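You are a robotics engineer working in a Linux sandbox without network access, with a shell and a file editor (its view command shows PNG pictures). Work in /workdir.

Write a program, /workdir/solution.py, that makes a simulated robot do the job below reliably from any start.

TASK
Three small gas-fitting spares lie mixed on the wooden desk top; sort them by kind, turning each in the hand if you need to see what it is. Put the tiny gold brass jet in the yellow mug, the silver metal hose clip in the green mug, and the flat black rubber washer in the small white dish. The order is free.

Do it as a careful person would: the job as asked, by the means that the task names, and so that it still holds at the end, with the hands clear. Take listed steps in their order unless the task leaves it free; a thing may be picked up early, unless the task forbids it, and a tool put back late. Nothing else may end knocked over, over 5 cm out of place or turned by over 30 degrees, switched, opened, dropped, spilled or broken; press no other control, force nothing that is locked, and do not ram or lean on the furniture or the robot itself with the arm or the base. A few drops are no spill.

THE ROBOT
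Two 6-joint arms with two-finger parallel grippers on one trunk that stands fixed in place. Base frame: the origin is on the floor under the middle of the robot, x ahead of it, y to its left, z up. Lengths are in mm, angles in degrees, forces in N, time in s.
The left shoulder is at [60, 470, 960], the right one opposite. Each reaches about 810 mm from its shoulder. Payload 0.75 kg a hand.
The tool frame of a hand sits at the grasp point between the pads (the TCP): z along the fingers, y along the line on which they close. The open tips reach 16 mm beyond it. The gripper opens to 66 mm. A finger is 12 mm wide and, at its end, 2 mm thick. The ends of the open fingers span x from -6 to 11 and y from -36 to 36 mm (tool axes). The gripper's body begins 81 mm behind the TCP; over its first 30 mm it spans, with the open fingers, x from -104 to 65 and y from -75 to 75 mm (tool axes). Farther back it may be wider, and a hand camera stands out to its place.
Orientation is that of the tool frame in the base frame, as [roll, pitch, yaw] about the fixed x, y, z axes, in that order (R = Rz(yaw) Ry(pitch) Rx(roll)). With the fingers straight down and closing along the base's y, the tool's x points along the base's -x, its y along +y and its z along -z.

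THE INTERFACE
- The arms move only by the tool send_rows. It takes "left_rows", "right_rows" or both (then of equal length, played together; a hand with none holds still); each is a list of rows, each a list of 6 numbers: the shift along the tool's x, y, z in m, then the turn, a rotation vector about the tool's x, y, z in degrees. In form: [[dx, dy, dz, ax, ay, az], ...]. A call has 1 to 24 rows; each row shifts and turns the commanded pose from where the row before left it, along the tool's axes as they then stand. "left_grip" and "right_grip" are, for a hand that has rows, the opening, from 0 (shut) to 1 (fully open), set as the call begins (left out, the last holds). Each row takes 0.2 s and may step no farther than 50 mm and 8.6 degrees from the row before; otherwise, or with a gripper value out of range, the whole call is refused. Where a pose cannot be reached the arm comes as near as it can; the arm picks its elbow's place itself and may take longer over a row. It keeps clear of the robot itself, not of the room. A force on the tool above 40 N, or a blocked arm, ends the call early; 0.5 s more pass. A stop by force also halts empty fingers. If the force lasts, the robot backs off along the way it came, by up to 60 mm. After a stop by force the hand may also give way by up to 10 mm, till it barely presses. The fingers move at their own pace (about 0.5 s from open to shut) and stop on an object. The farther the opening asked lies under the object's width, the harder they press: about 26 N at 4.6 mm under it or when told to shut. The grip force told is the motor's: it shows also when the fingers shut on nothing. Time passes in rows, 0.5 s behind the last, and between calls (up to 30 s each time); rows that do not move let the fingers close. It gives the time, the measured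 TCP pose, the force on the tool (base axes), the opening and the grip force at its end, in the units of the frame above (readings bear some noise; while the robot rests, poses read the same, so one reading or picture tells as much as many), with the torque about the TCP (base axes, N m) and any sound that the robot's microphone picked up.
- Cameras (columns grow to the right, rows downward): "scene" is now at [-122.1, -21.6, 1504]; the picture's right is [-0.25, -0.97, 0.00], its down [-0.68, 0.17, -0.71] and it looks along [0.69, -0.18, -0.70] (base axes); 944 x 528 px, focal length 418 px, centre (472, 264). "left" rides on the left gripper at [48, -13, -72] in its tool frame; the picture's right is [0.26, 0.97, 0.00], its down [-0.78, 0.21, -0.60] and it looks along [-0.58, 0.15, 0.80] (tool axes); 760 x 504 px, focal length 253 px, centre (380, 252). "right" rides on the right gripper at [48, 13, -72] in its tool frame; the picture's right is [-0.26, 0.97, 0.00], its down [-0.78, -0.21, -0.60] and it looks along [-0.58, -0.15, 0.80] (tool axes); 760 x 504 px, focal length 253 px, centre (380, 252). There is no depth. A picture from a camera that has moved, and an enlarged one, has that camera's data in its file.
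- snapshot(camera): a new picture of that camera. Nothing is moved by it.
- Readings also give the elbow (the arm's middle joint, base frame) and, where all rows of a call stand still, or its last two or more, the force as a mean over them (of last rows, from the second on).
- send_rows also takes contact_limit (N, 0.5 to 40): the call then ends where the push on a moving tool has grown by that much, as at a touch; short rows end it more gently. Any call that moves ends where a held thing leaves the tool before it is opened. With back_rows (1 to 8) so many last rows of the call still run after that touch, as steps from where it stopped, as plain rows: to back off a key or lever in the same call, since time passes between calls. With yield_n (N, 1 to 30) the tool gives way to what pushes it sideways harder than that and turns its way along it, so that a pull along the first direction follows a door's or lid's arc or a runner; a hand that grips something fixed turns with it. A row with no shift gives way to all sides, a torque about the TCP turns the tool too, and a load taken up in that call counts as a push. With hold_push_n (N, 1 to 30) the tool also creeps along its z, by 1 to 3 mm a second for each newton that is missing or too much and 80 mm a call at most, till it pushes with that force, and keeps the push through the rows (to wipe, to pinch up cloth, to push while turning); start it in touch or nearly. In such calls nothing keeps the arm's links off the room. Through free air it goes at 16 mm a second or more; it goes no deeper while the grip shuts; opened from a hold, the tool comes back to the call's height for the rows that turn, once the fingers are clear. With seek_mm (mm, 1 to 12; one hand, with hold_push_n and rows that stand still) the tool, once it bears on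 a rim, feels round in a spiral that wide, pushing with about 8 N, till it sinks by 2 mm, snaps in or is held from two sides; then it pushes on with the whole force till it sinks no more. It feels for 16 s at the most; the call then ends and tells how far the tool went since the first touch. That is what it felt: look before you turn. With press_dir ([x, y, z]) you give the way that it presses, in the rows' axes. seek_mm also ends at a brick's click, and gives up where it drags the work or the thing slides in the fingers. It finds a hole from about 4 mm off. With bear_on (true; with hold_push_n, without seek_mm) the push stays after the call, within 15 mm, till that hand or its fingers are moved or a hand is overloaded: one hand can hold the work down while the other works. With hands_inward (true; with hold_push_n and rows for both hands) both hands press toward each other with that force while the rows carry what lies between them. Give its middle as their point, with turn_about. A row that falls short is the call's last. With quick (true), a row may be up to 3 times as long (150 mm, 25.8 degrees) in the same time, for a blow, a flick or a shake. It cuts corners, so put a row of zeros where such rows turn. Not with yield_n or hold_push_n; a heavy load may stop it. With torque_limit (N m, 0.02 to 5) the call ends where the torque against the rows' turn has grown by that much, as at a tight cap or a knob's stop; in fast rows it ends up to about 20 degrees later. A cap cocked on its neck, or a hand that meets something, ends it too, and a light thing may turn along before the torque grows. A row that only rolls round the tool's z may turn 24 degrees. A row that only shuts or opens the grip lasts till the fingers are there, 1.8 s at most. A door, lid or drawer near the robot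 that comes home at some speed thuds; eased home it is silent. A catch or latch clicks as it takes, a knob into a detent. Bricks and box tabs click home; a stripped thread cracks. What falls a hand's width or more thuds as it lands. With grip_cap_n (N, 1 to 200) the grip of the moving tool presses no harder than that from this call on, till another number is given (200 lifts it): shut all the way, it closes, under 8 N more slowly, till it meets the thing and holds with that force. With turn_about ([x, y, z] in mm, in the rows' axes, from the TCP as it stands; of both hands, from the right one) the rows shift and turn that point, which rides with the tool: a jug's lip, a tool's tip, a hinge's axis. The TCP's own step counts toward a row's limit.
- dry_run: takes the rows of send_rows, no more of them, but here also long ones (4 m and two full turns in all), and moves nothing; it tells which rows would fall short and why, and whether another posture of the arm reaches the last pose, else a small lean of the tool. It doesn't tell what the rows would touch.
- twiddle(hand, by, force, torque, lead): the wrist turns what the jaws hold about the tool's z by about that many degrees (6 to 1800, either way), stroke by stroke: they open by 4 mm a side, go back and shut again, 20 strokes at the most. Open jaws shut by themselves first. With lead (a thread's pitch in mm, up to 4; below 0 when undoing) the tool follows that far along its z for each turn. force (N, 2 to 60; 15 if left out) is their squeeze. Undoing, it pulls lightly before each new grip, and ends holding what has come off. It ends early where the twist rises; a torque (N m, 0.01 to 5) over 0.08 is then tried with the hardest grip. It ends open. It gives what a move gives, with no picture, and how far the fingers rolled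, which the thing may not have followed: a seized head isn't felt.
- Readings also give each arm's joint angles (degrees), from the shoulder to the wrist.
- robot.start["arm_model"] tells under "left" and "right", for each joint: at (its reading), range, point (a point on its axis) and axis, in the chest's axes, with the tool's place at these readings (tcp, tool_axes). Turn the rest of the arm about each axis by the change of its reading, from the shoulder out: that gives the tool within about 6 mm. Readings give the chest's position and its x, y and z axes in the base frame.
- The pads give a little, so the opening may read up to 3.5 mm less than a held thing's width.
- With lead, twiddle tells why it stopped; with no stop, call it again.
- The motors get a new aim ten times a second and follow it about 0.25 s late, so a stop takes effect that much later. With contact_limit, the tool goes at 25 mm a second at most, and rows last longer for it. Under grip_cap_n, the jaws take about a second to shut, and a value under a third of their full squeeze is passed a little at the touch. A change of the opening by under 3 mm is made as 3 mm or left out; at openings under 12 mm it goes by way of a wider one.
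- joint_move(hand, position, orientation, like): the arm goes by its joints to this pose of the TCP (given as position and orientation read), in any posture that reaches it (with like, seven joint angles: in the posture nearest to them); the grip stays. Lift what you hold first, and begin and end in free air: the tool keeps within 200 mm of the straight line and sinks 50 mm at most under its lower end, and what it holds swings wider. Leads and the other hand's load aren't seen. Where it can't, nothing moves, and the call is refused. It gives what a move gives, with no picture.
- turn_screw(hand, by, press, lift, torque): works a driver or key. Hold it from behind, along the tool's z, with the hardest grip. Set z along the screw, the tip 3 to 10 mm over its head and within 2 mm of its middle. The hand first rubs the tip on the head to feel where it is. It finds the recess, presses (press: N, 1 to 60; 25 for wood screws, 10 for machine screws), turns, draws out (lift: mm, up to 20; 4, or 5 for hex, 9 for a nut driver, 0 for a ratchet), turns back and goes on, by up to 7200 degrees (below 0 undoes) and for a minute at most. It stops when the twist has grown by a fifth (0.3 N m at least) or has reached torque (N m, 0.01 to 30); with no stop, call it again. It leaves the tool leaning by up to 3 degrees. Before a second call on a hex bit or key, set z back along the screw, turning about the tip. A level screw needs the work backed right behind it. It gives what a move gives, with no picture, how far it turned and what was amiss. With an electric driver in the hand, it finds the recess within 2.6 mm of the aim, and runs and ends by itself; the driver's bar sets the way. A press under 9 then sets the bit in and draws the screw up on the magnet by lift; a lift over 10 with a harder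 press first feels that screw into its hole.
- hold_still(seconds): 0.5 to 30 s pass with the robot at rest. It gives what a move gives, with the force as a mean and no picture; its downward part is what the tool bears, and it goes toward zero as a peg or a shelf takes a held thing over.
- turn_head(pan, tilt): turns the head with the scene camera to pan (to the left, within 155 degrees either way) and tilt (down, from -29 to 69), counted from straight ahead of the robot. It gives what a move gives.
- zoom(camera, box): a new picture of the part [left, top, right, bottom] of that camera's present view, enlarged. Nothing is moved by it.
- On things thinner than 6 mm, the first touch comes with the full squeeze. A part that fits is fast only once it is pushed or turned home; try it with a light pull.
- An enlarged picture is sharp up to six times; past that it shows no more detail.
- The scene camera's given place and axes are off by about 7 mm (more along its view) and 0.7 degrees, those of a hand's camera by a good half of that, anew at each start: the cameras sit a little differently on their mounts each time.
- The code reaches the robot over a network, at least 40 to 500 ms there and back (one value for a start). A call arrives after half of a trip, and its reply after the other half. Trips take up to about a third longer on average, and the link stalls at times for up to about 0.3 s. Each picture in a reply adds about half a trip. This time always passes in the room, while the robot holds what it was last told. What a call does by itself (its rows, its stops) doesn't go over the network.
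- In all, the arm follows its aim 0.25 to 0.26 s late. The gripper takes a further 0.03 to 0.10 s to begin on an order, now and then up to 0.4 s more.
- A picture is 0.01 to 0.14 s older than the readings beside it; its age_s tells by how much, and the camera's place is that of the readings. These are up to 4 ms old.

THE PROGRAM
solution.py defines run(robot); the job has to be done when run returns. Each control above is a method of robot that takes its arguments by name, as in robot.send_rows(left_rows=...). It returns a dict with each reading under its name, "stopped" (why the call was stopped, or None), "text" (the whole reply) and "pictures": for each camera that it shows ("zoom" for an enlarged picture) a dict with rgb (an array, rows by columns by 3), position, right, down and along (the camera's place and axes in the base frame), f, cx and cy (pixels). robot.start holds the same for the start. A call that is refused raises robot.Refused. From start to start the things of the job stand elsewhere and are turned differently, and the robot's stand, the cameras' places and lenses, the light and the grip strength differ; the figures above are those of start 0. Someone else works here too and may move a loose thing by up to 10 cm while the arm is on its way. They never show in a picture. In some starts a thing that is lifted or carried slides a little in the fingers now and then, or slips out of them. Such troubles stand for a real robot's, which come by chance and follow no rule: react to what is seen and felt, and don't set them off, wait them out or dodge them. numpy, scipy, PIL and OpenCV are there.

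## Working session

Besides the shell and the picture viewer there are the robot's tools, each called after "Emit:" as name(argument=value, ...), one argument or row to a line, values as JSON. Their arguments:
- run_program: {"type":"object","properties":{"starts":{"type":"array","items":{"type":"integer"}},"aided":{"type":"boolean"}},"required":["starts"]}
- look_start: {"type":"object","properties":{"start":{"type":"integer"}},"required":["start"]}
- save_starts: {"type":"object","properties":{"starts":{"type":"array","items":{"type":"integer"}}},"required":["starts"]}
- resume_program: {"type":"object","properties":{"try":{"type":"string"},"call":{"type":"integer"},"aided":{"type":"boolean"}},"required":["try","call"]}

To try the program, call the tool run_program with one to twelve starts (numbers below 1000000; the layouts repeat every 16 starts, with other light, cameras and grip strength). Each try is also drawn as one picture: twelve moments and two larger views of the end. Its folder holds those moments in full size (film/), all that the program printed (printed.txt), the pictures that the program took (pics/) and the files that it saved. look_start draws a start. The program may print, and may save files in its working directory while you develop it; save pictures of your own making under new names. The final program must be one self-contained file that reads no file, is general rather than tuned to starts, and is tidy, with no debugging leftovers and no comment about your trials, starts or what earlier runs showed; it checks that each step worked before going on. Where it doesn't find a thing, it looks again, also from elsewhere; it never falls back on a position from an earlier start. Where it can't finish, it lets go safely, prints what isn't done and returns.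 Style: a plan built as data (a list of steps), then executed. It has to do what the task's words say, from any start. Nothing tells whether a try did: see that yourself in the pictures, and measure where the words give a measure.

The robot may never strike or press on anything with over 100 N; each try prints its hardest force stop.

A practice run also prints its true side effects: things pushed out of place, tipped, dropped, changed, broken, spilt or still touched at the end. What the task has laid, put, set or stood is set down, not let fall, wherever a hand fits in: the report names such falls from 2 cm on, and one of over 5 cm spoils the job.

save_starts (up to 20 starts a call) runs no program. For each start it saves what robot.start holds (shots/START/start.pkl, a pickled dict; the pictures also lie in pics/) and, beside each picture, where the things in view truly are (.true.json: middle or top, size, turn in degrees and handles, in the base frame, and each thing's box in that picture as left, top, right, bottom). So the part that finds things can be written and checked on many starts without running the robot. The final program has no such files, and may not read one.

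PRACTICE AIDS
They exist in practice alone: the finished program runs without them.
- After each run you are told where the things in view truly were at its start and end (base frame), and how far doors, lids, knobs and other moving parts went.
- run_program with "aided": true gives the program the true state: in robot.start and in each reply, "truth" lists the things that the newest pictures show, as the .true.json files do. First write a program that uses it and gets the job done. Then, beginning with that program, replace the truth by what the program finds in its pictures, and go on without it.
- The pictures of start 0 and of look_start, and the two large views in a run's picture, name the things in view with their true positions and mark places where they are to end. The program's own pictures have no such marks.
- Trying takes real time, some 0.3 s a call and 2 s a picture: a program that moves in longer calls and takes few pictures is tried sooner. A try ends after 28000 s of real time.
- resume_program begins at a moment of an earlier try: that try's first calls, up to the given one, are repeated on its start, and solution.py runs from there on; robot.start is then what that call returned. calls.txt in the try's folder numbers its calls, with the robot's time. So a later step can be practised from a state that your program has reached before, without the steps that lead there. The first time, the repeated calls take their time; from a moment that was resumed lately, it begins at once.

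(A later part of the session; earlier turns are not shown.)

View /tmp/m.png

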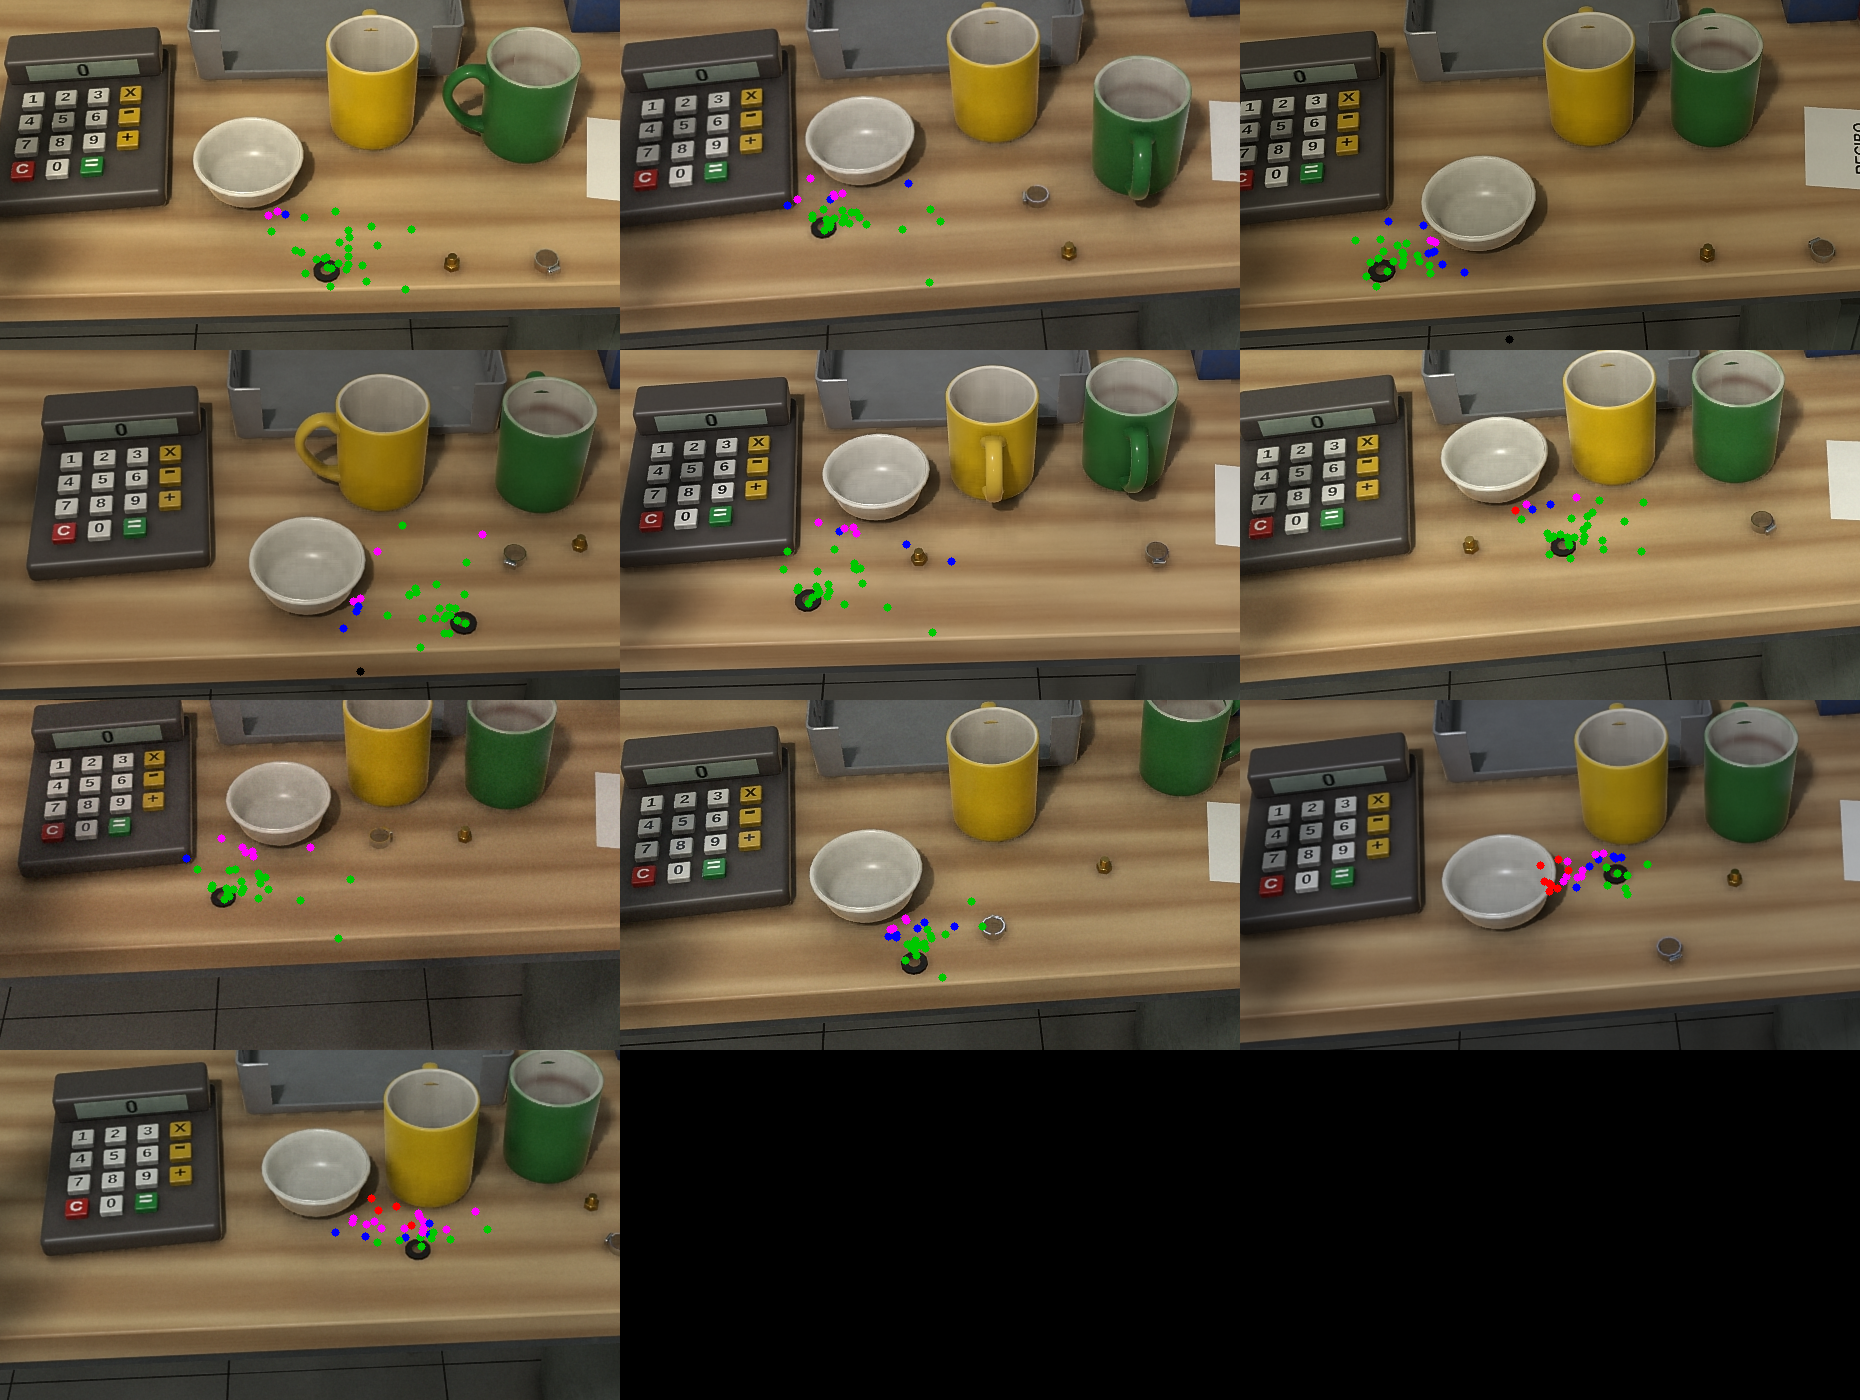

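```bash
cd /workdir && cat build.sh && wc -l src/*.py && cat src/a_head.py src/b_vision.py
```

```text
#!/bin/sh
cd /workdir; cat src/*.py > dev/main.py
if [ "$1" = final ]; then cp dev/main.py solution.py; else cat dev/main.py dev/wrap.py > solution.py; fi
python3 -c "import ast;ast.parse(open('/workdir/solution.py').read())"
   99 src/a_head.py
  274 src/b_vision.py
   57 src/c_hand.py
  261 src/d_arm.py
  172 src/e_desk.py
  325 src/f_job.py
 1188 total
"""Sort three gas-fitting spares: washer to the dish, jet to the yellow mug, clip to the green mug.

The head camera maps the desk. The hand cameras then measure each thing relative to the fingertips,
because the arm's own readings are too coarse for parts this small. Lengths are in mm, angles in degrees.
"""
from collections import namedtuple
from itertools import product

import cv2
import numpy as np
from scipy.optimize import least_squares
from scipy.spatial.transform import Rotation, Slerp

# radius, height: outer size. edge: half the width over which its outline is compared.
# sure: the least match at which it counts as seen.
Thing = namedtuple('Thing', 'name radius height edge sure')
WASHER = Thing('rubber washer', 10.8, 3.0, 1.5, 0.6)
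JET = Thing('brass jet', 7.0, 13.0, 2.0, 0.45)
CLIP = Thing('hose clip', 9.5, 8.0, 1.5, 0.47)
DISH = Thing('white dish', 46.2, 35.5, 2.0, 0.55)
YELLOW_MUG = Thing('yellow mug', 39.2, 95.0, 2.0, 0.42)
GREEN_MUG = Thing('green mug', 39.2, 95.0, 2.0, 0.42)
MUGS = (YELLOW_MUG, GREEN_MUG)
VESSELS = (DISH,) + MUGS
HOMES = {WASHER: DISH, JET: YELLOW_MUG, CLIP: GREEN_MUG}

DESK_HEIGHT = 800.0
WORK_AREA = np.array([[330.0, -380.0], [740.0, 290.0]])
DISH_FLOOR = 5.5
RIM_WIDTH = 4.0
CLUTTER_HEIGHT = 32.0
CARRY_HEIGHT = 48.0    # fingertips at this height over the desk pass over the dish
SAFE_HEIGHT = 122.0    # fingertips at this height over the desk pass over the mugs
GREATEST_NUDGE = 14.0  # how far the hand may shift a vessel to get at a spare
ATTEMPTS = 9
# Heights and distances from the vessel's axis.
MUG_PROFILE = np.array([[2.5, 35.0], [12.0, 37.5], [95.0, 39.2]])
PROFILES = {DISH: np.array([[0.0, 28.0], [15.0, 38.0], [35.5, 46.2]]), YELLOW_MUG: MUG_PROFILE, GREEN_MUG: MUG_PROFILE}
HANDLE = np.array([[82, 50], [82, 57], [79, 63], [74, 68], [62, 72], [48, 72], [32, 66], [21, 59], [14, 50]], float)
UP = np.array([0.0, 0.0, 1.0])


class Setback(Exception):
    """A step did not work; the desk has to be looked at anew."""


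class Stop(Setback):
    """The robot ended a move early."""


# ---------------------------------------------------------------- geometry

def unit(vectors):
    return vectors / (np.linalg.norm(vectors, axis=-1, keepdims=True) + 1e-9)


def apart(a, b):
    """Horizontal distance between places."""
    return np.linalg.norm(np.asarray(a)[..., :2] - np.asarray(b)[..., :2], axis=-1)


def heading(azimuth):
    angle = np.radians(azimuth)
    return np.stack([np.cos(angle), np.sin(angle), np.zeros_like(angle)], -1)


def rotation(vector):
    return cv2.Rodrigues(np.radians(np.asarray(vector, float)))[0]


def rotation_vector(matrix):
    return Rotation.from_matrix(matrix).as_rotvec(degrees=True)


def grid(low, high, step, z):
    x, y = np.meshgrid(np.arange(low[0], high[0], step), np.arange(low[1], high[1], step), indexing='ij')
    return np.dstack([x, y, np.full_like(x, z)])


def ramp(values, low, high):
    return np.clip((values - low) / (high - low), 0, 1)


def maximise(score, start, spread, rounds=10, count=240):
    """Cross-entropy search. score rates a whole array of trials at once."""
    random = np.random.default_rng(0)
    mean = best = np.array(start, float)
    root = np.diag(spread)
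    for _ in range(rounds):
        trials = mean + random.standard_normal((count, len(mean))) @ root
        trials[0] = best
        values = score(trials)
        elite = trials[np.argsort(-values)[:count // 8]]
        steps = elite - mean
        root = np.linalg.cholesky(steps.T @ steps / len(steps) + 1e-8 * np.eye(len(mean))).T
        best, mean = elite[0], elite.mean(0)
    return best, float(values.max())


# ---------------------------------------------------------------- seeing

class View:
    """A picture with its camera. Samples that fall outside it or on the fingers are NaN."""

    def __init__(self, picture):
        self.place = np.array(picture['position'], float)
        self.axes = np.array([picture['right'], picture['down'], picture['along']], float)
        self.focal = float(picture['f'])
        self.centre = np.array([picture['cx'], picture['cy']], float) - 0.5
        self.rgb = np.asarray(picture['rgb'], np.float32)[..., :3]
        self.hidden = np.zeros(self.rgb.shape[:2], np.uint8)
        red, green, blue = cv2.split(np.log(cv2.blur(self.rgb, (5, 5))[::4, ::4] + 8))
        warm, gold = red - green, green - blue
        wood = (warm > 0.08) & (warm < 0.45) & (gold > 0.15) & (gold < 0.65)
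        self.wood_tint = (np.median(warm[wood]), np.median(gold[wood])) if wood.mean() > 0.05 else (0.2, 0.33)

    def pixels(self, points):
        local = (points - self.place) @ self.axes.T
        depth = np.maximum(local[..., 2:], 1e-3)
        return np.clip(local[..., :2] / depth * self.focal + self.centre, -2e4, 2e4)

    def scale(self, points):
        """Pixels per mm at these points."""
        return self.focal / np.maximum((points - self.place) @ self.axes[2], 20)

    def hide(self, points, margin):
        hull = cv2.convexHull(self.pixels(points).astype(np.int32))
        cv2.fillConvexPoly(self.hidden, hull, 1)
        cv2.polylines(self.hidden, [hull], True, 1, max(1, int(2 * margin * self.scale(points[0]))))

    def colours(self, blur):
        """Log colours, with their red-green and green-blue differences counted from those of the wood."""
        light = np.log(cv2.GaussianBlur(self.rgb, (0, 0), max(blur, 0.5)) + 8)
        light[self.hidden > 0] = np.nan
        red, green, blue = cv2.split(light)
        return light, red - green - float(self.wood_tint[0]), green - blue - float(self.wood_tint[1])

    def sample(self, image, pixels):
        flat = pixels.reshape(len(pixels), -1, 2).astype(np.float32)
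        values = cv2.remap(image, flat, None, cv2.INTER_LINEAR, borderValue=(np.nan,) * 4)
        return values.reshape(pixels.shape[:-1] + image.shape[2:])

    def outline(self, curves):
        """Pixels of curves that run anticlockwise as seen, and the outward direction at each."""
        pixels = self.pixels(curves).astype(np.float32)
        return pixels, unit(np.gradient(pixels, axis=1)[..., ::-1] * np.float32([-1, 1]))

    def across(self, image, curves, offsets):
        """For each offset, samples that far outside the curves."""
        pixels, outward = self.outline(curves)
        outward *= self.scale(curves)[..., None]
        return [self.sample(image, pixels + np.float32(offset) * outward) for offset in offsets]


def woodiness(warm, gold):
    return ramp(warm, -0.12, -0.06) * ramp(gold, -0.22, -0.14) * ramp(gold, 0.45, 0.3)


def mug_colour(mug, warm, gold):
    chroma = gold - warm
    green = ramp(-warm - 0.3 * chroma, -0.05, 0.05)
    return ramp(chroma, 0.1, 0.45) * (green if mug == GREEN_MUG else 1 - green)


def seen_mean(values, least=0.6):
    """Mean over what is in view; it counts for less where under this share is."""
    seen = np.isfinite(values)
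    return np.where(seen, values, 0).sum(1) / np.maximum(seen.sum(1), least * values.shape[1])


def cylinder(place, radius, height):
    ring = place + radius * heading(np.arange(0, 360, 15.0))
    return np.vstack([ring, ring + UP * height])


def around(view, poses, radius, angle, height):
    """Points round upright things. A pose is the foot's middle and two tilts; angle 0 faces the camera."""
    foot = poses[:, None, :3]
    tilt = np.radians(poses[:, None, 3:5])
    axis = unit(np.concatenate([tilt, np.ones_like(tilt[..., :1])], -1))
    side = unit(np.cross(axis, view.place - foot))
    front = np.cross(side, axis)
    parts = (radius * np.cos(angle), radius * np.sin(angle), height + 0 * angle)
    return foot + sum(part[..., None] * way for part, way in zip(parts, (front, side, axis)))


def circle(count):
    return (np.arange(count) + 0.5) * 2 * np.pi / count


def rim_steps(view, vessel, blue, poses, edge):
    """A glazed rim holds more blue than the wood or paint outside it."""
    rim = around(view, poses, vessel.radius, circle(40), vessel.height)
    inner, outer = view.across(blue, rim, (-edge, edge))
    return np.tanh((inner - outer) / 0.4)


def match_mug(view, mug, edge, scale):
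    light, warm, gold = view.colours(0.35 * edge * scale)
    colour, blue = mug_colour(mug, warm, gold), np.log(np.exp(light[..., 2]) + 33)
    arc, rise = np.linspace(-0.9, 0.9, 12), np.linspace(12, mug.height - 8, 10)

    def wall(poses, angle, height):
        return around(view, poses, np.interp(height, *MUG_PROFILE.T), angle, height)

    def score(poses):
        limb = np.arccos(np.minimum(mug.radius / apart(poses, view.place), 0.9))[:, None]
        steps = []
        for angle, height in ((limb * arc, MUG_PROFILE[0, 0]), (limb + 0 * rise, rise), (-limb + 0 * rise, rise[::-1])):
            inner, outer = view.across(colour, wall(poses, angle, height), (-edge, edge))
            steps.append(np.tanh((inner - outer) / 0.5))
        outline = np.prod(np.maximum([seen_mean(rim_steps(view, mug, blue, poses, edge)), seen_mean(np.hstack(steps), 0.5)], 0), 0)
        body = wall(poses, limb * np.tile([-0.7, 0, 0.7], len(rise)), np.repeat(rise, 3))
        return np.sqrt(outline) * ramp(seen_mean(view.sample(colour, view.pixels(body)), 0.3), 0.1, 0.7)
    return score


def match_dish(view, dish, edge, scale):
    light, warm, gold = view.colours(0.35 * edge * scale)
    blue = light[..., 2].copy()
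    white = ramp(warm, -0.05, -0.11) * ramp(warm, -0.4, -0.3) * ramp(gold, 0.1, -0.05)
    paint = sum(mug_colour(mug, warm, gold) for mug in MUGS)

    def score(poses):
        inside = view.pixels(around(view, poses, dish.radius * np.tile([0.4, 0.8], 12), circle(24), dish.height))
        below = view.pixels(around(view, poses, dish.radius, np.linspace(-0.8, 0.8, 7), dish.height / 3))
        return (seen_mean(rim_steps(view, dish, blue, poses, edge))
                * ramp(seen_mean(view.sample(white, inside), 0.4), 0.2, 0.8)
                * ramp(seen_mean(view.sample(paint, below), 0.1), 0.8, 0.5))
    return score


def match_washer(view, washer, edge, scale):
    red = view.colours(0.35 * edge * scale)[0][..., 0].copy()
    angle, usual = circle(36), np.nanmedian(red[::8, ::8])
    height = np.where(np.cos(angle) > 0.1, 0, washer.height)

    def lying(poses):
        inner, outer = view.across(red, around(view, poses, washer.radius, angle, height), (-edge, edge))
        face = view.sample(red, view.pixels(around(view, poses, 8.0, circle(8), washer.height)))
        hole = view.sample(red, view.pixels(poses[:, None, :3] + UP * washer.height / 2))
        outline = seen_mean(np.tanh((outer - inner) / 0.7), 0.75)
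        black = ramp(seen_mean(outer, 0.01) - seen_mean(face, 0.01), 0.5, 0.95)
        return outline * black * (0.5 + 0.5 * ramp(seen_mean(hole - face), 0.0, 0.3))

    def ring(middle, radius, across, up):
        spokes = np.cos(circle(10))[:, None] * across + np.sin(circle(10))[:, None] * up
        return view.sample(red, view.pixels(middle + radius * spokes))

    def standing(poses):
        """After a fall it may stand on its rim, facing any way."""
        middle = poses[:, None, :3] + UP * washer.radius
        side = unit(np.cross(middle - view.place, UP))
        beyond = ring(middle, 1.35 * washer.radius, side, unit(np.cross(side, middle - view.place)))
        ends = view.sample(red, view.pixels(middle + np.outer([-8, 8], UP))).max(1, keepdims=True)
        values = seen_mean(ramp(beyond - ends, 0.3, 0.6) * ramp(beyond - usual, -1.1, -0.6), 0.8) ** 4
        likely = values > 0.2
        if likely.any():
            ground = seen_mean(beyond[likely], 0.01)[:, None]
            faces = [np.hstack([ring(middle[likely], radius, way, UP) for radius in (6.3, 9.5)])
                     for way in heading(np.arange(0, 180, 12.0))]
            values[likely] *= np.max([seen_mean(np.tanh((ground - face) / 0.6), 0.8) for face in faces], 0) ** 3
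        return np.where(likely, 0.85 * values, 0)

    return lambda poses: np.maximum(lying(poses), standing(poses))


def match_jet(view, jet, edge, scale):
    _, warm, gold = view.colours(0.35 * edge * scale)
    brass = ramp(gold, 0.1, 0.45) * ramp(warm, -0.3, -0.15)
    wood = woodiness(warm, gold)
    ring = np.stack([np.cos(circle(16)), np.sin(circle(16))], -1)

    def score(poses):
        middle = poses[:, None, :3] + UP * 0.41 * jet.height
        pixel, size = view.pixels(middle), view.scale(middle)[..., None] * jet.radius
        body = sum(seen_mean(view.sample(brass, pixel + ring * size * part)) for part in (0.25, 0.55, 0.8, 1.05)) / 4
        alone = ramp(seen_mean(view.sample(brass, pixel + ring * size * 1.8)), 0.6, 0.1)
        return body * alone * ramp(seen_mean(view.sample(wood, pixel + ring * size * 2.4), 0.3), 0.0, 0.6)
    return score


def match_clip(view, clip, edge, scale):
    """Polished metal takes any colour, so only the direction of its edges is compared."""
    light, warm, gold = view.colours(0.25 * scale)
    down, right = np.gradient(light * scale, axis=(0, 1))
    tensor = np.dstack([part.sum(-1) for part in (right ** 2 - down ** 2, 2 * right * down, right ** 2 + down ** 2)])
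    tensor = cv2.GaussianBlur(tensor, (0, 0), max(0.4 * edge * scale, 0.4))
    grain = tensor[..., :2] / (tensor[..., 2:] + 0.07 ** 2)
    plain_wood = woodiness(warm, gold) * ramp(np.linalg.norm(grain, axis=-1), 0.8, 0.4)

    def agreement(poses, angle, height):
        pixels, outward = view.outline(around(view, poses, clip.radius, angle, height))
        x, y = outward[..., 0], outward[..., 1]
        return (view.sample(grain, pixels) * np.stack([x * x - y * y, 2 * x * y], -1)).sum(-1)

    def score(poses):
        rim, foot = agreement(poses, circle(24), clip.height), agreement(poses, np.linspace(-1.2, 1.2, 9), 0)
        ring = 0.8 * seen_mean(np.minimum(rim, 3 * rim - 0.4), 0.85) + 0.2 * seen_mean(foot)
        beyond = view.pixels(around(view, poses, 2.2 * clip.radius, circle(12), 3.0))
        return ring * ramp(seen_mean(view.sample(plain_wood, beyond), 0.3), 0.1, 0.5)
    return score


MATCHERS = {DISH: match_dish, YELLOW_MUG: match_mug, GREEN_MUG: match_mug,
            WASHER: match_washer, JET: match_jet, CLIP: match_clip}
Sighting = namedtuple('Sighting', 'place axis match')


def matcher(view, thing, near, edge):
    """A function that rates poses of the thing; a wider edge forgives more."""
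    return MATCHERS[thing](view, thing, edge, float(view.scale(near)))


def search(view, thing, places, step):
    """The best match for a thing that stands on or between these places, which lie a step apart."""
    pixels = view.pixels(places + UP * thing.height / 2)
    size = view.scale(places)[:, None] * thing.radius
    places = places[((pixels > -size) & (pixels < view.hidden.shape[::-1] + size) & (size > 5)).all(1)]
    if not len(places):
        return Sighting(None, UP, 0.0)
    near = np.median(places, 0)
    coarse, fine = matcher(view, thing, near, max(step, thing.edge)), matcher(view, thing, near, thing.edge)
    poses = np.hstack([places, np.zeros((len(places), 2))])
    values = np.hstack([coarse(poses[first:first + 4000]) for first in range(0, len(poses), 4000)])
    found = []
    for _ in range(4):
        start = poses[np.argmax(values)]
        values[apart(poses, start) < thing.radius] = -1
        shift, match = maximise(lambda shifts: fine(start + np.pad(shifts, ((0, 0), (0, 3)))),
                                [0, 0], [step, step], rounds=5, count=64)
        found.append(Sighting(start[:3] + [*shift, 0], UP, match))
    return max(found, key=lambda sighting: sighting.match)


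def measure(view, thing, place, tilt=4.0):
    """Fit distance and tilt as well, from the thing's known size and shape."""
    ray = unit(place - view.place)
    pose, size = np.r_[place, 0, 0], thing.radius / 40
    for edge, spread in ((2.0, 1.0), (0.6, 0.3)):
        score = matcher(view, thing, place, thing.edge * edge)

        def poses(trials):
            return pose + trials[:, :5] + trials[:, 5:] * np.r_[ray, 0, 0]

        def rate(trials):
            trial = poses(trials)
            return score(trial) - 0.01 * (trial[:, 3:] ** 2).sum(1) / tilt ** 2

        best, _ = maximise(rate, np.zeros(6), spread * np.array([3 * size] * 3 + [tilt / 2] * 2 + [10]), rounds=14)
        pose = poses(best[None])[0]
    match = float(matcher(view, thing, place, thing.edge)(pose[None])[0])
    return Sighting(pose[:3], unit(np.r_[np.radians(pose[3:]), 1]), match)


def handle_direction(view, mug, place):
    """The way in which the handle points, judged by its colour beside the body and its edges in front of it."""
    ways, scale = heading(np.arange(0, 360, 6.0)), view.scale(place)
    body = np.zeros(view.hidden.shape, np.float32)
    rims = np.vstack([place + ways * (radius + 1) + UP * height for height, radius in MUG_PROFILE])
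    cv2.fillConvexPoly(body, cv2.convexHull(view.pixels(rims).astype(np.int32)), 1)
    light, warm, gold = view.colours(0.7)
    colour = np.nan_to_num(mug_colour(mug, warm, gold))
    wall = cv2.erode(((colour > 0.5) * body).astype(np.uint8), np.ones((int(3 * scale) | 1,) * 2, np.uint8))
    edges = ramp(np.nan_to_num(np.abs(np.gradient(light[..., 1], axis=1))) * scale, 0.04, 0.12) * wall
    loops = place + ways[:, None] * HANDLE[:, 1:] + UP * HANDLE[:, :1]
    beside = view.sample((colour - 0.3) * (1 - body), view.pixels(loops))
    flanks = [view.sample(cv2.dilate(edges, np.ones((3, 3))), view.pixels(loops + np.cross(ways, UP)[:, None] * side))
              for side in (-6.5, 6.5)]
    facing = ways @ (view.place - place) > 0
    return ways[np.argmax(np.nansum(beside + facing[:, None] * sum(flanks) / 2, 1))]
```

```bash
cd /workdir && cat src/c_hand.py src/d_arm.py
```

```text
# ---------------------------------------------------------------- the hand's shape (tool frame)

TIP = np.array([7.0, 0.0, 16.0])    # between the fingers' lower corners; the hand is steered by this point
WRIST = np.array([0.0, 0.0, -200.0])
EMPTY_GAP = 0.6
FULL_SQUEEZE = 200.0
FINGER = np.array([[0.0, 20.0, 45.0, 70.0],         # distance from the end
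                   [7.0, 11.7, 18.5, 31.0],         # x on the camera's side
                   [-2.6, -9.2, -22.0, -36.0],      # x on the other side
                   [0.0, 1.6, 3.0, 3.0],            # y of the inner face, beyond half the gap
                   [1.9, 9.2, 19.5, 30.0]])         # y of the outer face


def finger(gap, sign, lengths):
    """Corners of a finger's cross-sections at these distances from its end: inner pair first, then outer."""
    front, back, inner, outer = (np.interp(lengths, FINGER[0], line) for line in FINGER[1:])
    x = np.stack([front, back, front, back], -1)
    y = gap / 2 + np.stack([inner, inner, outer, outer], -1)
    return np.stack([x, sign * y, TIP[2] - np.asarray(lengths)[:, None] + 0 * x], -1)


def block(xs, ys, zs):
    return np.stack(np.meshgrid(xs, ys, zs), -1).reshape(-1, 3).astype(float)


def hand_points(gap):
    """Points on the fingers, their rail, the camera and the mount behind."""
    fingers = [finger(gap, sign, np.arange(0, 86, 6)).reshape(-1, 3) for sign in (-1, 1)]
    return np.vstack(fingers + [block([-33, 0, 30], np.linspace(-75, 75, 11), [-74, -104]),
                                block([39, 67], [-27, 0, 27], [-64, -92]),
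                                block([-125, -92, -60], [-25, 0, 25], [-99, -144])])


def camera_error(view, tcp, turn, gap):
    """How far the hand camera sits from where it is said to, by the outline of the dark fingertips."""
    red = view.colours(0.15 * view.scale(tcp))[0][..., 0].copy()
    share = np.linspace(0.1, 0.9, 8)[:, None]
    lines = []
    for sign in (-1, 1):
        sections = finger(gap, sign, np.linspace(0, 16, 8))
        end = sections[0, 0] + share * (sections[0, 1] - sections[0, 0])
        lines += [(tcp + line @ turn.T)[::sign] for line in (sections[::-1, 2], end, sections[:, 1])]
    ray = unit(tcp - view.place)
    error, match = np.zeros(3), 0.0
    for edge, spread in ((3.0, 3.0), (1.2, 1.2), (0.4, 0.5)):
        def shifts(trials):
            return error + trials[:, :3] + trials[:, 3:] * ray

        def score(trials):
            pairs = [view.across(red, line - shifts(trials)[:, None], (-edge, edge)) for line in lines]
            return seen_mean(np.hstack([np.tanh((outer - inner) / 0.6) for inner, outer in pairs]), 1.0)

        best, match = maximise(score, np.zeros(4), [spread] * 4, rounds=8)
        error = shifts(best[None])[0]
    return turn.T @ error, match


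# ---------------------------------------------------------------- moving

Pose = namedtuple('Pose', 'tip turn')


def posture(azimuth, lean):
    """Fingers down, leaning out toward the azimuth, closing along a level line; the camera is on the near side."""
    return rotation([0, 0, azimuth]) @ rotation([0, -lean, 0]) @ np.diag([-1.0, 1.0, -1.0])


def lean_of(pose):
    return float(np.degrees(np.arccos(min(1.0, -pose.turn[2, 2]))))


def azimuth_of(pose):
    return float(np.degrees(np.arctan2(-pose.turn[0, 1], pose.turn[1, 1])))


def eased(path, pace):
    """Poses along a path, one for each row, easing in and out; pace is the greatest step."""
    tips, turns = np.array([pose.tip for pose in path]), Rotation.from_matrix([pose.turn for pose in path])
    angles = np.degrees((turns[1:] * turns[:-1].inv()).magnitude())
    marks = np.r_[0, np.cumsum(np.maximum(np.linalg.norm(np.diff(tips, axis=0), axis=1), 5 * angles) + 1e-3)]
    ways = marks[-1] * np.sin(np.linspace(0, np.pi / 2, int(1.5 * marks[-1] / pace) + 3)[1:]) ** 2
    points = np.stack([np.interp(ways, marks, line) for line in tips.T], -1)
    return [Pose(*pose) for pose in zip(points, Slerp(marks, turns)(ways).as_matrix())]


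def placed(points, pose):
    """Tool-frame points in the base frame."""
    return pose.tip + (points - TIP) @ pose.turn.T


def zoom_on(robot, camera, pixels, size):
    """The most enlarged picture that holds these pixels."""
    size = np.array(size, float)
    low, high = np.clip(pixels.min(0), 0, size), np.clip(pixels.max(0), 0, size)
    half = size / 2 * np.clip(((high - low) / size).max(), 1 / 6, 1)
    middle = np.clip((low + high) / 2, half, size - half)
    box = [int(round(value)) for value in np.r_[middle - half, middle + half]]
    return View(robot.zoom(camera=camera, box=box)['pictures']['zoom'])


class Arm:
    """Drives one arm joint by joint, so that each joint's friction can be allowed for."""

    JOINTS = [0, 1, 3, 4, 5, 6]
    # How far each joint's command leads it while it turns down (first row) or up; refined with every move.
    LEAD = np.array([[-0.15, -2.5, -0.8, -0.2, -0.5, -0.2], [0.15, -0.2, 0.3, 0.2, 0.3, 0.2]])
    REACH = 574.0    # of the wrist; farther out, the joints' friction reads as a large force
    STRAIGHTEST_ELBOW = 20.0
    OPENING = 66.0

    def __init__(self, robot, side):
        self.robot, self.side = robot, side
        model, chest = robot.start['arm_model'][side], np.array(robot.start['chest position'])
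        self.axes, self.zero, self.range = (np.array(model[key])[self.JOINTS] for key in ('axis', 'at', 'range'))
        self.range[2, 0] = self.STRAIGHTEST_ELBOW
        self.pivots = np.array(model['point'])[self.JOINTS] + chest
        self.shoulder = self.pivots[1]
        turn = np.array(model['tool_axes']).T
        self.home = Pose(model['tcp'] + chest + turn @ TIP, Rotation.from_matrix(turn).as_matrix())
        self.lead = self.LEAD.copy()
        self.load = None
        self.twist, self.sightlines = np.eye(3), []    # the twist turns the hand as it is read into the true one
        self.read(robot.start)
        self.command, self.in_step = self.joints, False
        self.lens = View(robot.start['pictures'][side])
        self.lens.place = TIP + (self.lens.place - self.pose.tip) @ self.pose.turn
        self.lens.axes = self.lens.axes @ self.pose.turn
        self.lens_error, self.lens_match = np.zeros(3), 0.0

    def forward(self, joints):
        """The hand's pose at these joint angles, and how it changes with each of them."""
        turn, shift, axes, pivots = np.eye(3), np.zeros(3), [], []
        for axis, pivot, angle in zip(self.axes, self.pivots, joints - self.zero):
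            axes.append(turn @ axis)
            pivots.append(turn @ pivot + shift)
            swing = rotation(axes[-1] * angle)
            turn, shift = swing @ turn, swing @ (shift - pivots[-1]) + pivots[-1]
        tip = turn @ self.home.tip + shift
        slopes = np.hstack([np.radians(np.cross(axes, tip - pivots)), axes]).T
        return Pose(tip, turn @ self.home.turn), slopes

    def solve(self, pose, joints):
        pose = self.untwisted(pose)
        for _ in range(20):
            reached, slopes = self.forward(joints)
            error = np.r_[pose.tip - reached.tip, rotation_vector(pose.turn @ reached.turn.T)]
            if np.abs(error).max() < 0.01:
                break
            step = np.linalg.solve(slopes.T @ slopes + 1e-4 * np.eye(6), slopes.T @ error)
            joints = np.clip(joints + step / max(1, np.abs(step).max() / 15), *self.range.T)
        return joints

    def read(self, reply):
        turn = Rotation.from_euler('xyz', reply[self.side + '_orientation'], degrees=True).as_matrix()
        self.pose = Pose(reply[self.side + '_position'] + turn @ TIP, self.twist @ turn)
        self.gap = reply[self.side + '_finger_gap']
        self.joints = self.solve(self.pose, np.array(reply[self.side + '_joint angles'])[self.JOINTS])

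    def untwisted(self, pose):
        return Pose(pose.tip, self.twist.T @ pose.turn)

    def set_twist(self, twist):
        self.pose, self.twist = Pose(self.pose.tip, twist @ self.untwisted(self.pose).turn), twist

    def triangulate(self, point, level):
        """Add a sighting of a fixed point. The hand's true turn is the one at which all sightlines meet."""
        eye = self.lens.place + self.lens_error - TIP
        ray = unit((point - self.pose.tip) @ self.pose.turn - eye)
        self.sightlines.append((*self.untwisted(self.pose), ray))

        def misses(guess):
            sights = [(guess[3:] - tip) @ rotation(guess[:3]) @ turn - eye for tip, turn, _ in self.sightlines]
            angles = np.cross(unit(np.array(sights)), [line[2] for line in self.sightlines])
            return np.r_[angles.ravel() / 0.004, guess[:3] / 3, (guess[5] - level) / 4]

        best = least_squares(misses, np.r_[0, 0, 0, point]).x
        self.set_twist(rotation(best[:3]))
        return best[3:]

    def azimuth(self, place):
        return float(np.degrees(np.arctan2(place[1] - self.shoulder[1], place[0] - self.shoulder[0])))

    def reaches(self, pose):
        return np.linalg.norm(placed(WRIST, self.untwisted(pose)) - self.shoulder) < self.REACH

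    def least_lean(self, tip, azimuth=None, lean=0.0):
        """The hand has to lean outward to get to far places."""
        azimuth = self.azimuth(tip) if azimuth is None else azimuth
        while lean < 65 and not self.reaches(Pose(tip, posture(azimuth, lean))):
            lean += 1
        return lean

    def pose_at(self, tip, lean, azimuth=None):
        azimuth = self.azimuth(tip) if azimuth is None else azimuth
        return Pose(tip, posture(azimuth, self.least_lean(tip, azimuth, lean)))

    def rows_to(self, command):
        old, new = self.forward(self.command)[0], self.forward(command)[0]
        shift, turn = (placed(0, new) - placed(0, old)) @ old.turn, rotation_vector(old.turn.T @ new.turn)
        if np.linalg.norm(shift) > 45 or np.linalg.norm(turn) > 8:
            return self.rows_to((self.command + command) / 2) + self.rows_to(command)
        self.command = command
        return [np.r_[shift / 1000, turn].tolist()]

    def send(self, rows, opening=None, squeeze=FULL_SQUEEZE):
        grip = {} if opening is None else {self.side + '_grip': float(np.clip(opening / self.OPENING, 0, 1)),
                                           'grip_cap_n': squeeze}
        for first in range(0, len(rows), 24):
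            reply = self.robot.send_rows(**{self.side + '_rows': rows[first:first + 24]}, **grip)
            self.read(reply)
            if reply['stopped']:
                self.command, self.in_step = self.joints, False
            if self.load is not None and self.gap < EMPTY_GAP:
                self.load = None
                raise Setback('it slipped out of the fingers')
            if reply['stopped']:
                raise Stop('the arm was stopped')

    def follow(self, path, pace, opening=None):
        """Move through free air. A stop there comes from the joints' friction, which a slower try lessens."""
        for pace in (pace, pace / 2, pace / 4):
            try:
                return self.glide(path, pace, opening, learn=True)
            except Stop:
                path = path[int(np.argmin([np.linalg.norm(pose.tip - self.pose.tip) for pose in path])):]
        raise Setback('the arm was stopped')

    def move(self, pose, pace=35.0, opening=None):
        self.follow([pose], pace, opening)

    def glide(self, path, pace, opening=None, learn=False):
        start = self.joints
        goal, aim, way, lead, rows = start, start, np.zeros(6), self.command - start, []
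        for pose in eased([self.pose] + path, pace):
            goal = self.solve(pose, goal)
            turning = (np.abs(goal - aim) > 0.05) | (way * (goal - aim) > 0)
            way, aim = np.where(turning, np.sign(goal - aim), way), np.where(turning, goal, aim)
            lead = np.select([way < 0, way > 0], self.lead, lead)
            rows += self.rows_to(aim + lead)
        self.send(rows + [[0.0] * 6], opening)
        if learn and self.in_step and pace <= 30 and len(path) == 1:
            self.learn(way, self.joints - start)

    def learn(self, way, moved):
        lead = self.command - self.joints
        for row, sign in enumerate((-1, 1)):
            shown = (way == sign) & ((np.abs(moved) > 0.1) | (sign * (lead - self.lead[row]) > 0))
            self.lead[row] += 0.8 * shown * (lead - self.lead[row])
        leeway = 0.8 + 0.4 * (self.LEAD[1] - self.LEAD[0])
        self.lead = np.clip(self.lead, self.LEAD - leeway, self.LEAD + leeway)

    def settle(self, pose, within, pace=12.0):
        for _ in range(4):
            self.move(pose, pace)
            if np.linalg.norm(self.pose.tip - pose.tip) < within:
                return

    def lifted(self, pose, height):
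        return self.pose_at(np.r_[pose.tip[:2], height], lean_of(pose), azimuth_of(pose))

    def rise_to(self, height, pace=25.0):
        if self.pose.tip[2] < height:
            self.move(self.lifted(self.pose, height), pace)

    def touch_down(self, pose, surface):
        """Sink from a pose in short steps until the hand stays behind; it is left pressing lightly."""
        tip = pose.tip
        while tip[2] > surface - 25:
            before, tip = self.pose.tip[2], tip - 3.5 * UP
            self.glide([Pose(tip, pose.turn)], 4.0)
            if self.pose.tip[2] - tip[2] > 5.5 and before - self.pose.tip[2] < 1.2:
                if self.pose.tip[2] > surface + 14:
                    raise Setback('something is in the way')
                self.glide([Pose(np.r_[tip[:2], self.pose.tip[2] - 3], pose.turn)], 4.0)
                return self.pose.tip[2]
        raise Setback('no surface was felt')

    def open_to(self, opening, squeeze=FULL_SQUEEZE):
        self.load = None
        self.send([[0.0] * 6] * 2, opening, squeeze)

    def park(self):
        """Out of the head camera's view and clear of the other arm."""
        self.set_twist(np.eye(3))
        self.sightlines = []
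        pose = self.pose_at(self.shoulder + [200, -0.28 * self.shoulder[1], 115], 0)
        if np.linalg.norm(self.pose.tip - pose.tip) > 40:
            self.move(pose, 36.0)
        if not self.in_step:
            joints = self.solve(pose, self.joints)
            angles = Rotation.from_matrix(pose.turn).as_euler('xyz', degrees=True)
            self.read(self.robot.joint_move(hand=self.side, position=placed(0, pose).tolist(),
                                            orientation=angles.tolist(), like=np.insert(joints, 2, 0).tolist()))
            self.command, self.in_step = joints, True

    def look(self, points=None):
        """A picture from the hand with the fingers masked: wide, or enlarged to hold these points and the tips."""
        fingers = [finger(self.gap, sign, [0, 18, 45]) for sign in (-1, 1)]
        if points is None:
            view = View(self.robot.snapshot(camera=self.side)['pictures'][self.side])
        else:
            ends = np.vstack([part[:2].reshape(-1, 3) for part in fingers])
            local = np.vstack([TIP + (points - self.pose.tip) @ self.pose.turn, ends]) - self.lens_error
            view = zoom_on(self.robot, self.side, self.lens.pixels(local), self.lens.hidden.shape[::-1])
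        view.place, view.axes = placed(self.lens.place, self.pose), self.lens.axes @ self.pose.turn.T
        if points is not None and self.load is None:
            error, match = camera_error(view, placed(0, self.pose), self.pose.turn, self.gap)
            if match > max(self.lens_match, 0.4):
                self.lens_error, self.lens_match = error, match
        view.place = view.place + self.pose.turn @ self.lens_error
        for part, sign in zip(fingers, (-1, 1)):
            view.hide(placed(part.reshape(-1, 3), self.pose), 0.4)
            view.hide(placed(block([-25, 23], sign * (self.gap / 2 + np.array([4, 27])), [-29, -54]), self.pose), 0.4)
        if self.load is not None:
            view.hide(placed(self.load, self.pose), 1.0)
        return view
```

```bash
cd /workdir && cat src/e_desk.py
```

```text
# ---------------------------------------------------------------- the desk as the head camera shows it

def find(view, thing, low, high, level, avoid=(), caution=0.0):
    """The thing's place on the desk between two corners, or None. Caution asks for a better match."""
    step = 5.0 if thing in VESSELS else thing.edge
    places = grid(low, high, step, level).reshape(-1, 3)
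    for place in avoid:
        places = places[apart(places, place) > 12]
    sighting = search(view, thing, places, step)
    if sighting.match < thing.sure + caution:
        return None
    lookalike = find_near(view, WASHER, sighting.place, 9) if thing == CLIP else None
    if lookalike is not None:
        view.hide(cylinder(lookalike, WASHER.radius, WASHER.height), 1.5)
        return find(view, thing, low, high, level, avoid, caution)
    return sighting.place


def find_near(view, thing, place, span):
    return find(view, thing, place - span, place + span, place[2])


def outside(sideways, above):
    """Distance from an upright body, given the distances from its side and its top."""
    return np.hypot(np.maximum(sideways, 0), np.maximum(above, 0)) + np.minimum(np.maximum(sideways, above), 0)


class Desk:
    """Where the things stand and where the wood is bare."""

    CELL = 3.0

    def __init__(self, view, level):
        self.level, self.places, self.handles, self.offset = level, {}, {}, np.zeros(3)
        self.cells = grid(*WORK_AREA, self.CELL, level)
        self.bare, self.painted, self.light = self.surface(view)
        self.add(view, VESSELS)
        self.mask(view, 1.5)
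        behind = view.sample(view.hidden.astype(np.float32), view.pixels(self.cells)) > 0
        self.behind = cv2.dilate(behind.astype(np.uint8), np.ones((3, 3), np.uint8)) > 0

    def shift(self, error):
        """Move the whole map, so that it agrees with what the arm at work has found."""
        self.cells, self.level, self.offset = self.cells + error, self.level + error[2], self.offset + error
        self.places = {thing: place + error for thing, place in self.places.items()}

    def update(self, view):
        """Take over the places of vessels that a new head picture shows elsewhere."""
        view.place = view.place + self.offset
        now = Desk(view, self.level)
        for vessel, place in now.places.items():
            if vessel not in self.places or apart(place, self.places[vessel]) > 8:
                self.add_place(vessel, place, now.handles.get(vessel))

    def surface(self, view):
        light, warm, gold = view.colours(1.5)
        maps = (woodiness(warm, gold), sum(mug_colour(mug, warm, gold) for mug in MUGS), light[..., 0].copy())
        wood, paint, red = (view.sample(image, view.pixels(self.cells)) for image in maps)
        return wood > 0.5, paint > 0.9, red

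    def mask(self, view, margin):
        """Hide the vessels and their handles."""
        for vessel in set(VESSELS) & set(self.places):
            rings = [cylinder(self.places[vessel] + UP * height, radius, 0) for height, radius in PROFILES[vessel]]
            view.hide(np.vstack(rings), margin)
        for mug, way in self.handles.items():
            view.hide(self.places[mug] + np.vstack([way * HANDLE[:, 1:] + UP * HANDLE[:, :1], UP * 50]), margin + 7)

    def add(self, view, things, doubts=(), margin=1.5, caution=0.0):
        """Look in a picture for those of these things whose place is not yet known.

        Doubts are places at which a closer look did not show a thing; three of them rule a place out.
        """
        for thing in [thing for thing in MATCHERS if thing in things and thing not in self.places]:
            failed = np.reshape([place for spare, place in doubts if spare == thing], (-1, 3))
            avoid = [place for place in failed if (apart(failed, place) < 10).sum() > 2]
            if thing in HOMES:
                self.mask(view, margin)
            place = find(view, thing, *WORK_AREA, self.level, avoid + list(self.places.values()), caution)
            if place is not None:
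                self.add_place(thing, place, handle_direction(view, thing, place) if thing in MUGS else None)

    def add_place(self, thing, place, handle):
        self.places[thing] = place
        if handle is not None:
            self.handles[thing] = handle

    def has_changed(self, view, spare):
        """Has the spare or a vessel been moved? What the arm covers in the picture tells nothing."""
        bare, painted, light = self.surface(view)
        kernel = np.ones((5, 5), np.uint8)
        was_bare, was_covered = (cv2.erode(mask.astype(np.uint8), kernel) > 0 for mask in (self.bare, ~self.bare))
        lit = light > np.median(self.light[self.bare]) - 0.6
        if ((was_covered & bare & lit) | (was_bare & painted)).sum() * self.CELL ** 2 > 500:
            return True
        self.mask(view, 1.5)
        place = find_near(view, spare, self.places[spare], 50)
        return place is not None and apart(place, self.places[spare]) > 8

    def room(self, spare, for_hand=False):
        """Gives, for any points, how far bare wood extends round them once this spare is taken away.

        For the hand, the desk's edge is no limit, and the vessels are left to clearance, which knows their shape.
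        """
        bare = self.bare | (self.behind & for_hand)
        if spare in self.places:
            bare[apart(self.cells, self.places[spare]) < 20] = True
        for thing in set(self.places) - {spare} - set(VESSELS if for_hand else ()):
            bare[apart(self.cells, self.places[thing]) < max(thing.radius, 12)] = False
        bare = cv2.medianBlur(bare.astype(np.uint8), 3)
        if for_hand:
            bare[np.cumsum(bare, 0) < 3] = 1
        room = cv2.distanceTransform(bare, cv2.DIST_L2, 5) - cv2.distanceTransform(1 - bare, cv2.DIST_L2, 5)

        def at(points):
            index = np.clip(np.rint((points - self.cells[0, 0])[..., :2] / self.CELL), 0, np.array(bare.shape) - 1)
            return room[index[..., 0].astype(int), index[..., 1].astype(int)] * self.CELL
        return at

    def clearance(self, points, room=None, inside=None):
        """Least distance of these points from the vessels and, with room, from whatever else lies about."""
        height = points[..., 2] - self.level
        gaps = [outside(room(points), height - CLUTTER_HEIGHT)] if room else []
        for vessel in VESSELS:
            if vessel in self.places:
                sideways = apart(points, self.places[vessel]) - vessel.radius
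                if vessel == inside:
                    sideways = np.maximum(sideways, -RIM_WIDTH - sideways)
                else:
                    sideways += vessel.radius - np.interp(height, *PROFILES[vessel].T)
                gaps.append(outside(sideways, height - vessel.height))
        for mug, way in self.handles.items():
            gaps += [outside(apart(points, self.places[mug] + way * out) - 9, height - 86) for out in (52, 67)]
        return float(np.min(gaps)) if gaps else np.inf

    def track(self, start, goal, room):
        """Points of a way with one bend, such that whatever slips on it lands on bare wood."""
        bends = self.cells[::6, ::6].reshape(-1, 3)
        share = np.linspace(0, 1, 13)[1:, None, None]
        tracks = np.vstack([start + share * (bends - start), bends + share * (goal - bends)])
        steps = apart(tracks, np.vstack([0 * tracks[:1] + start, tracks[:-1]]))
        cost = steps * (1 + np.maximum(35 - room(tracks), 0) * (apart(tracks, goal) > 80) / 10)
        return tracks[:, np.argmin(cost.sum(0))]

    def route(self, arm, spare, start, end):
        """Poses between two, each as low as the things in the way allow."""
        hand = np.vstack([hand_points(arm.gap), arm.load])
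        points = self.track(start.tip, end.tip, self.room(spare))
        shares = np.cumsum(apart(points, np.vstack([start.tip, points[:-1]])) + 1e-3)
        swivel = (azimuth_of(end) - azimuth_of(start) + 180) % 360 - 180
        margin = np.minimum(18, self.clearance(placed(hand, start)) + 0.2 * shares - 1)
        path = []
        for point, share, least in zip(points, shares / shares[-1], margin):
            lean = lean_of(start) + share * (lean_of(end) - lean_of(start))
            for height in np.arange(CARRY_HEIGHT, SAFE_HEIGHT + 20, 6):
                pose = arm.pose_at(np.r_[point[:2], self.level + height], lean, azimuth_of(start) + share * swivel)
                if self.clearance(placed(hand, pose) + 8 * UP) > least:
                    break
            path.append(pose)
        path = [start] + path[:-1] + [end]
        heights = [max(pose.tip[2] for pose in path[max(index - 1, 0):index + 2]) for index in range(len(path))]
        return [arm.lifted(pose, height) for pose, height in zip(path, heights)] + [end]

    def free_spot(self, arms, near, room):
        """A roomy place that all these arms reach."""
        spots = self.cells[::3, ::3].reshape(-1, 3)
        stretch = np.max([apart(spots, arm.shoulder) for arm in arms], 0)
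        crowding = sum(np.maximum(130 - apart(spots, self.places[vessel]), 0) for vessel in VESSELS if vessel in self.places)
        cost = np.maximum(stretch, 600) + 0.15 * apart(spots, near) + 4 * np.maximum(60 - room(spots), 0) + crowding
        return spots[np.argmin(cost)]
```

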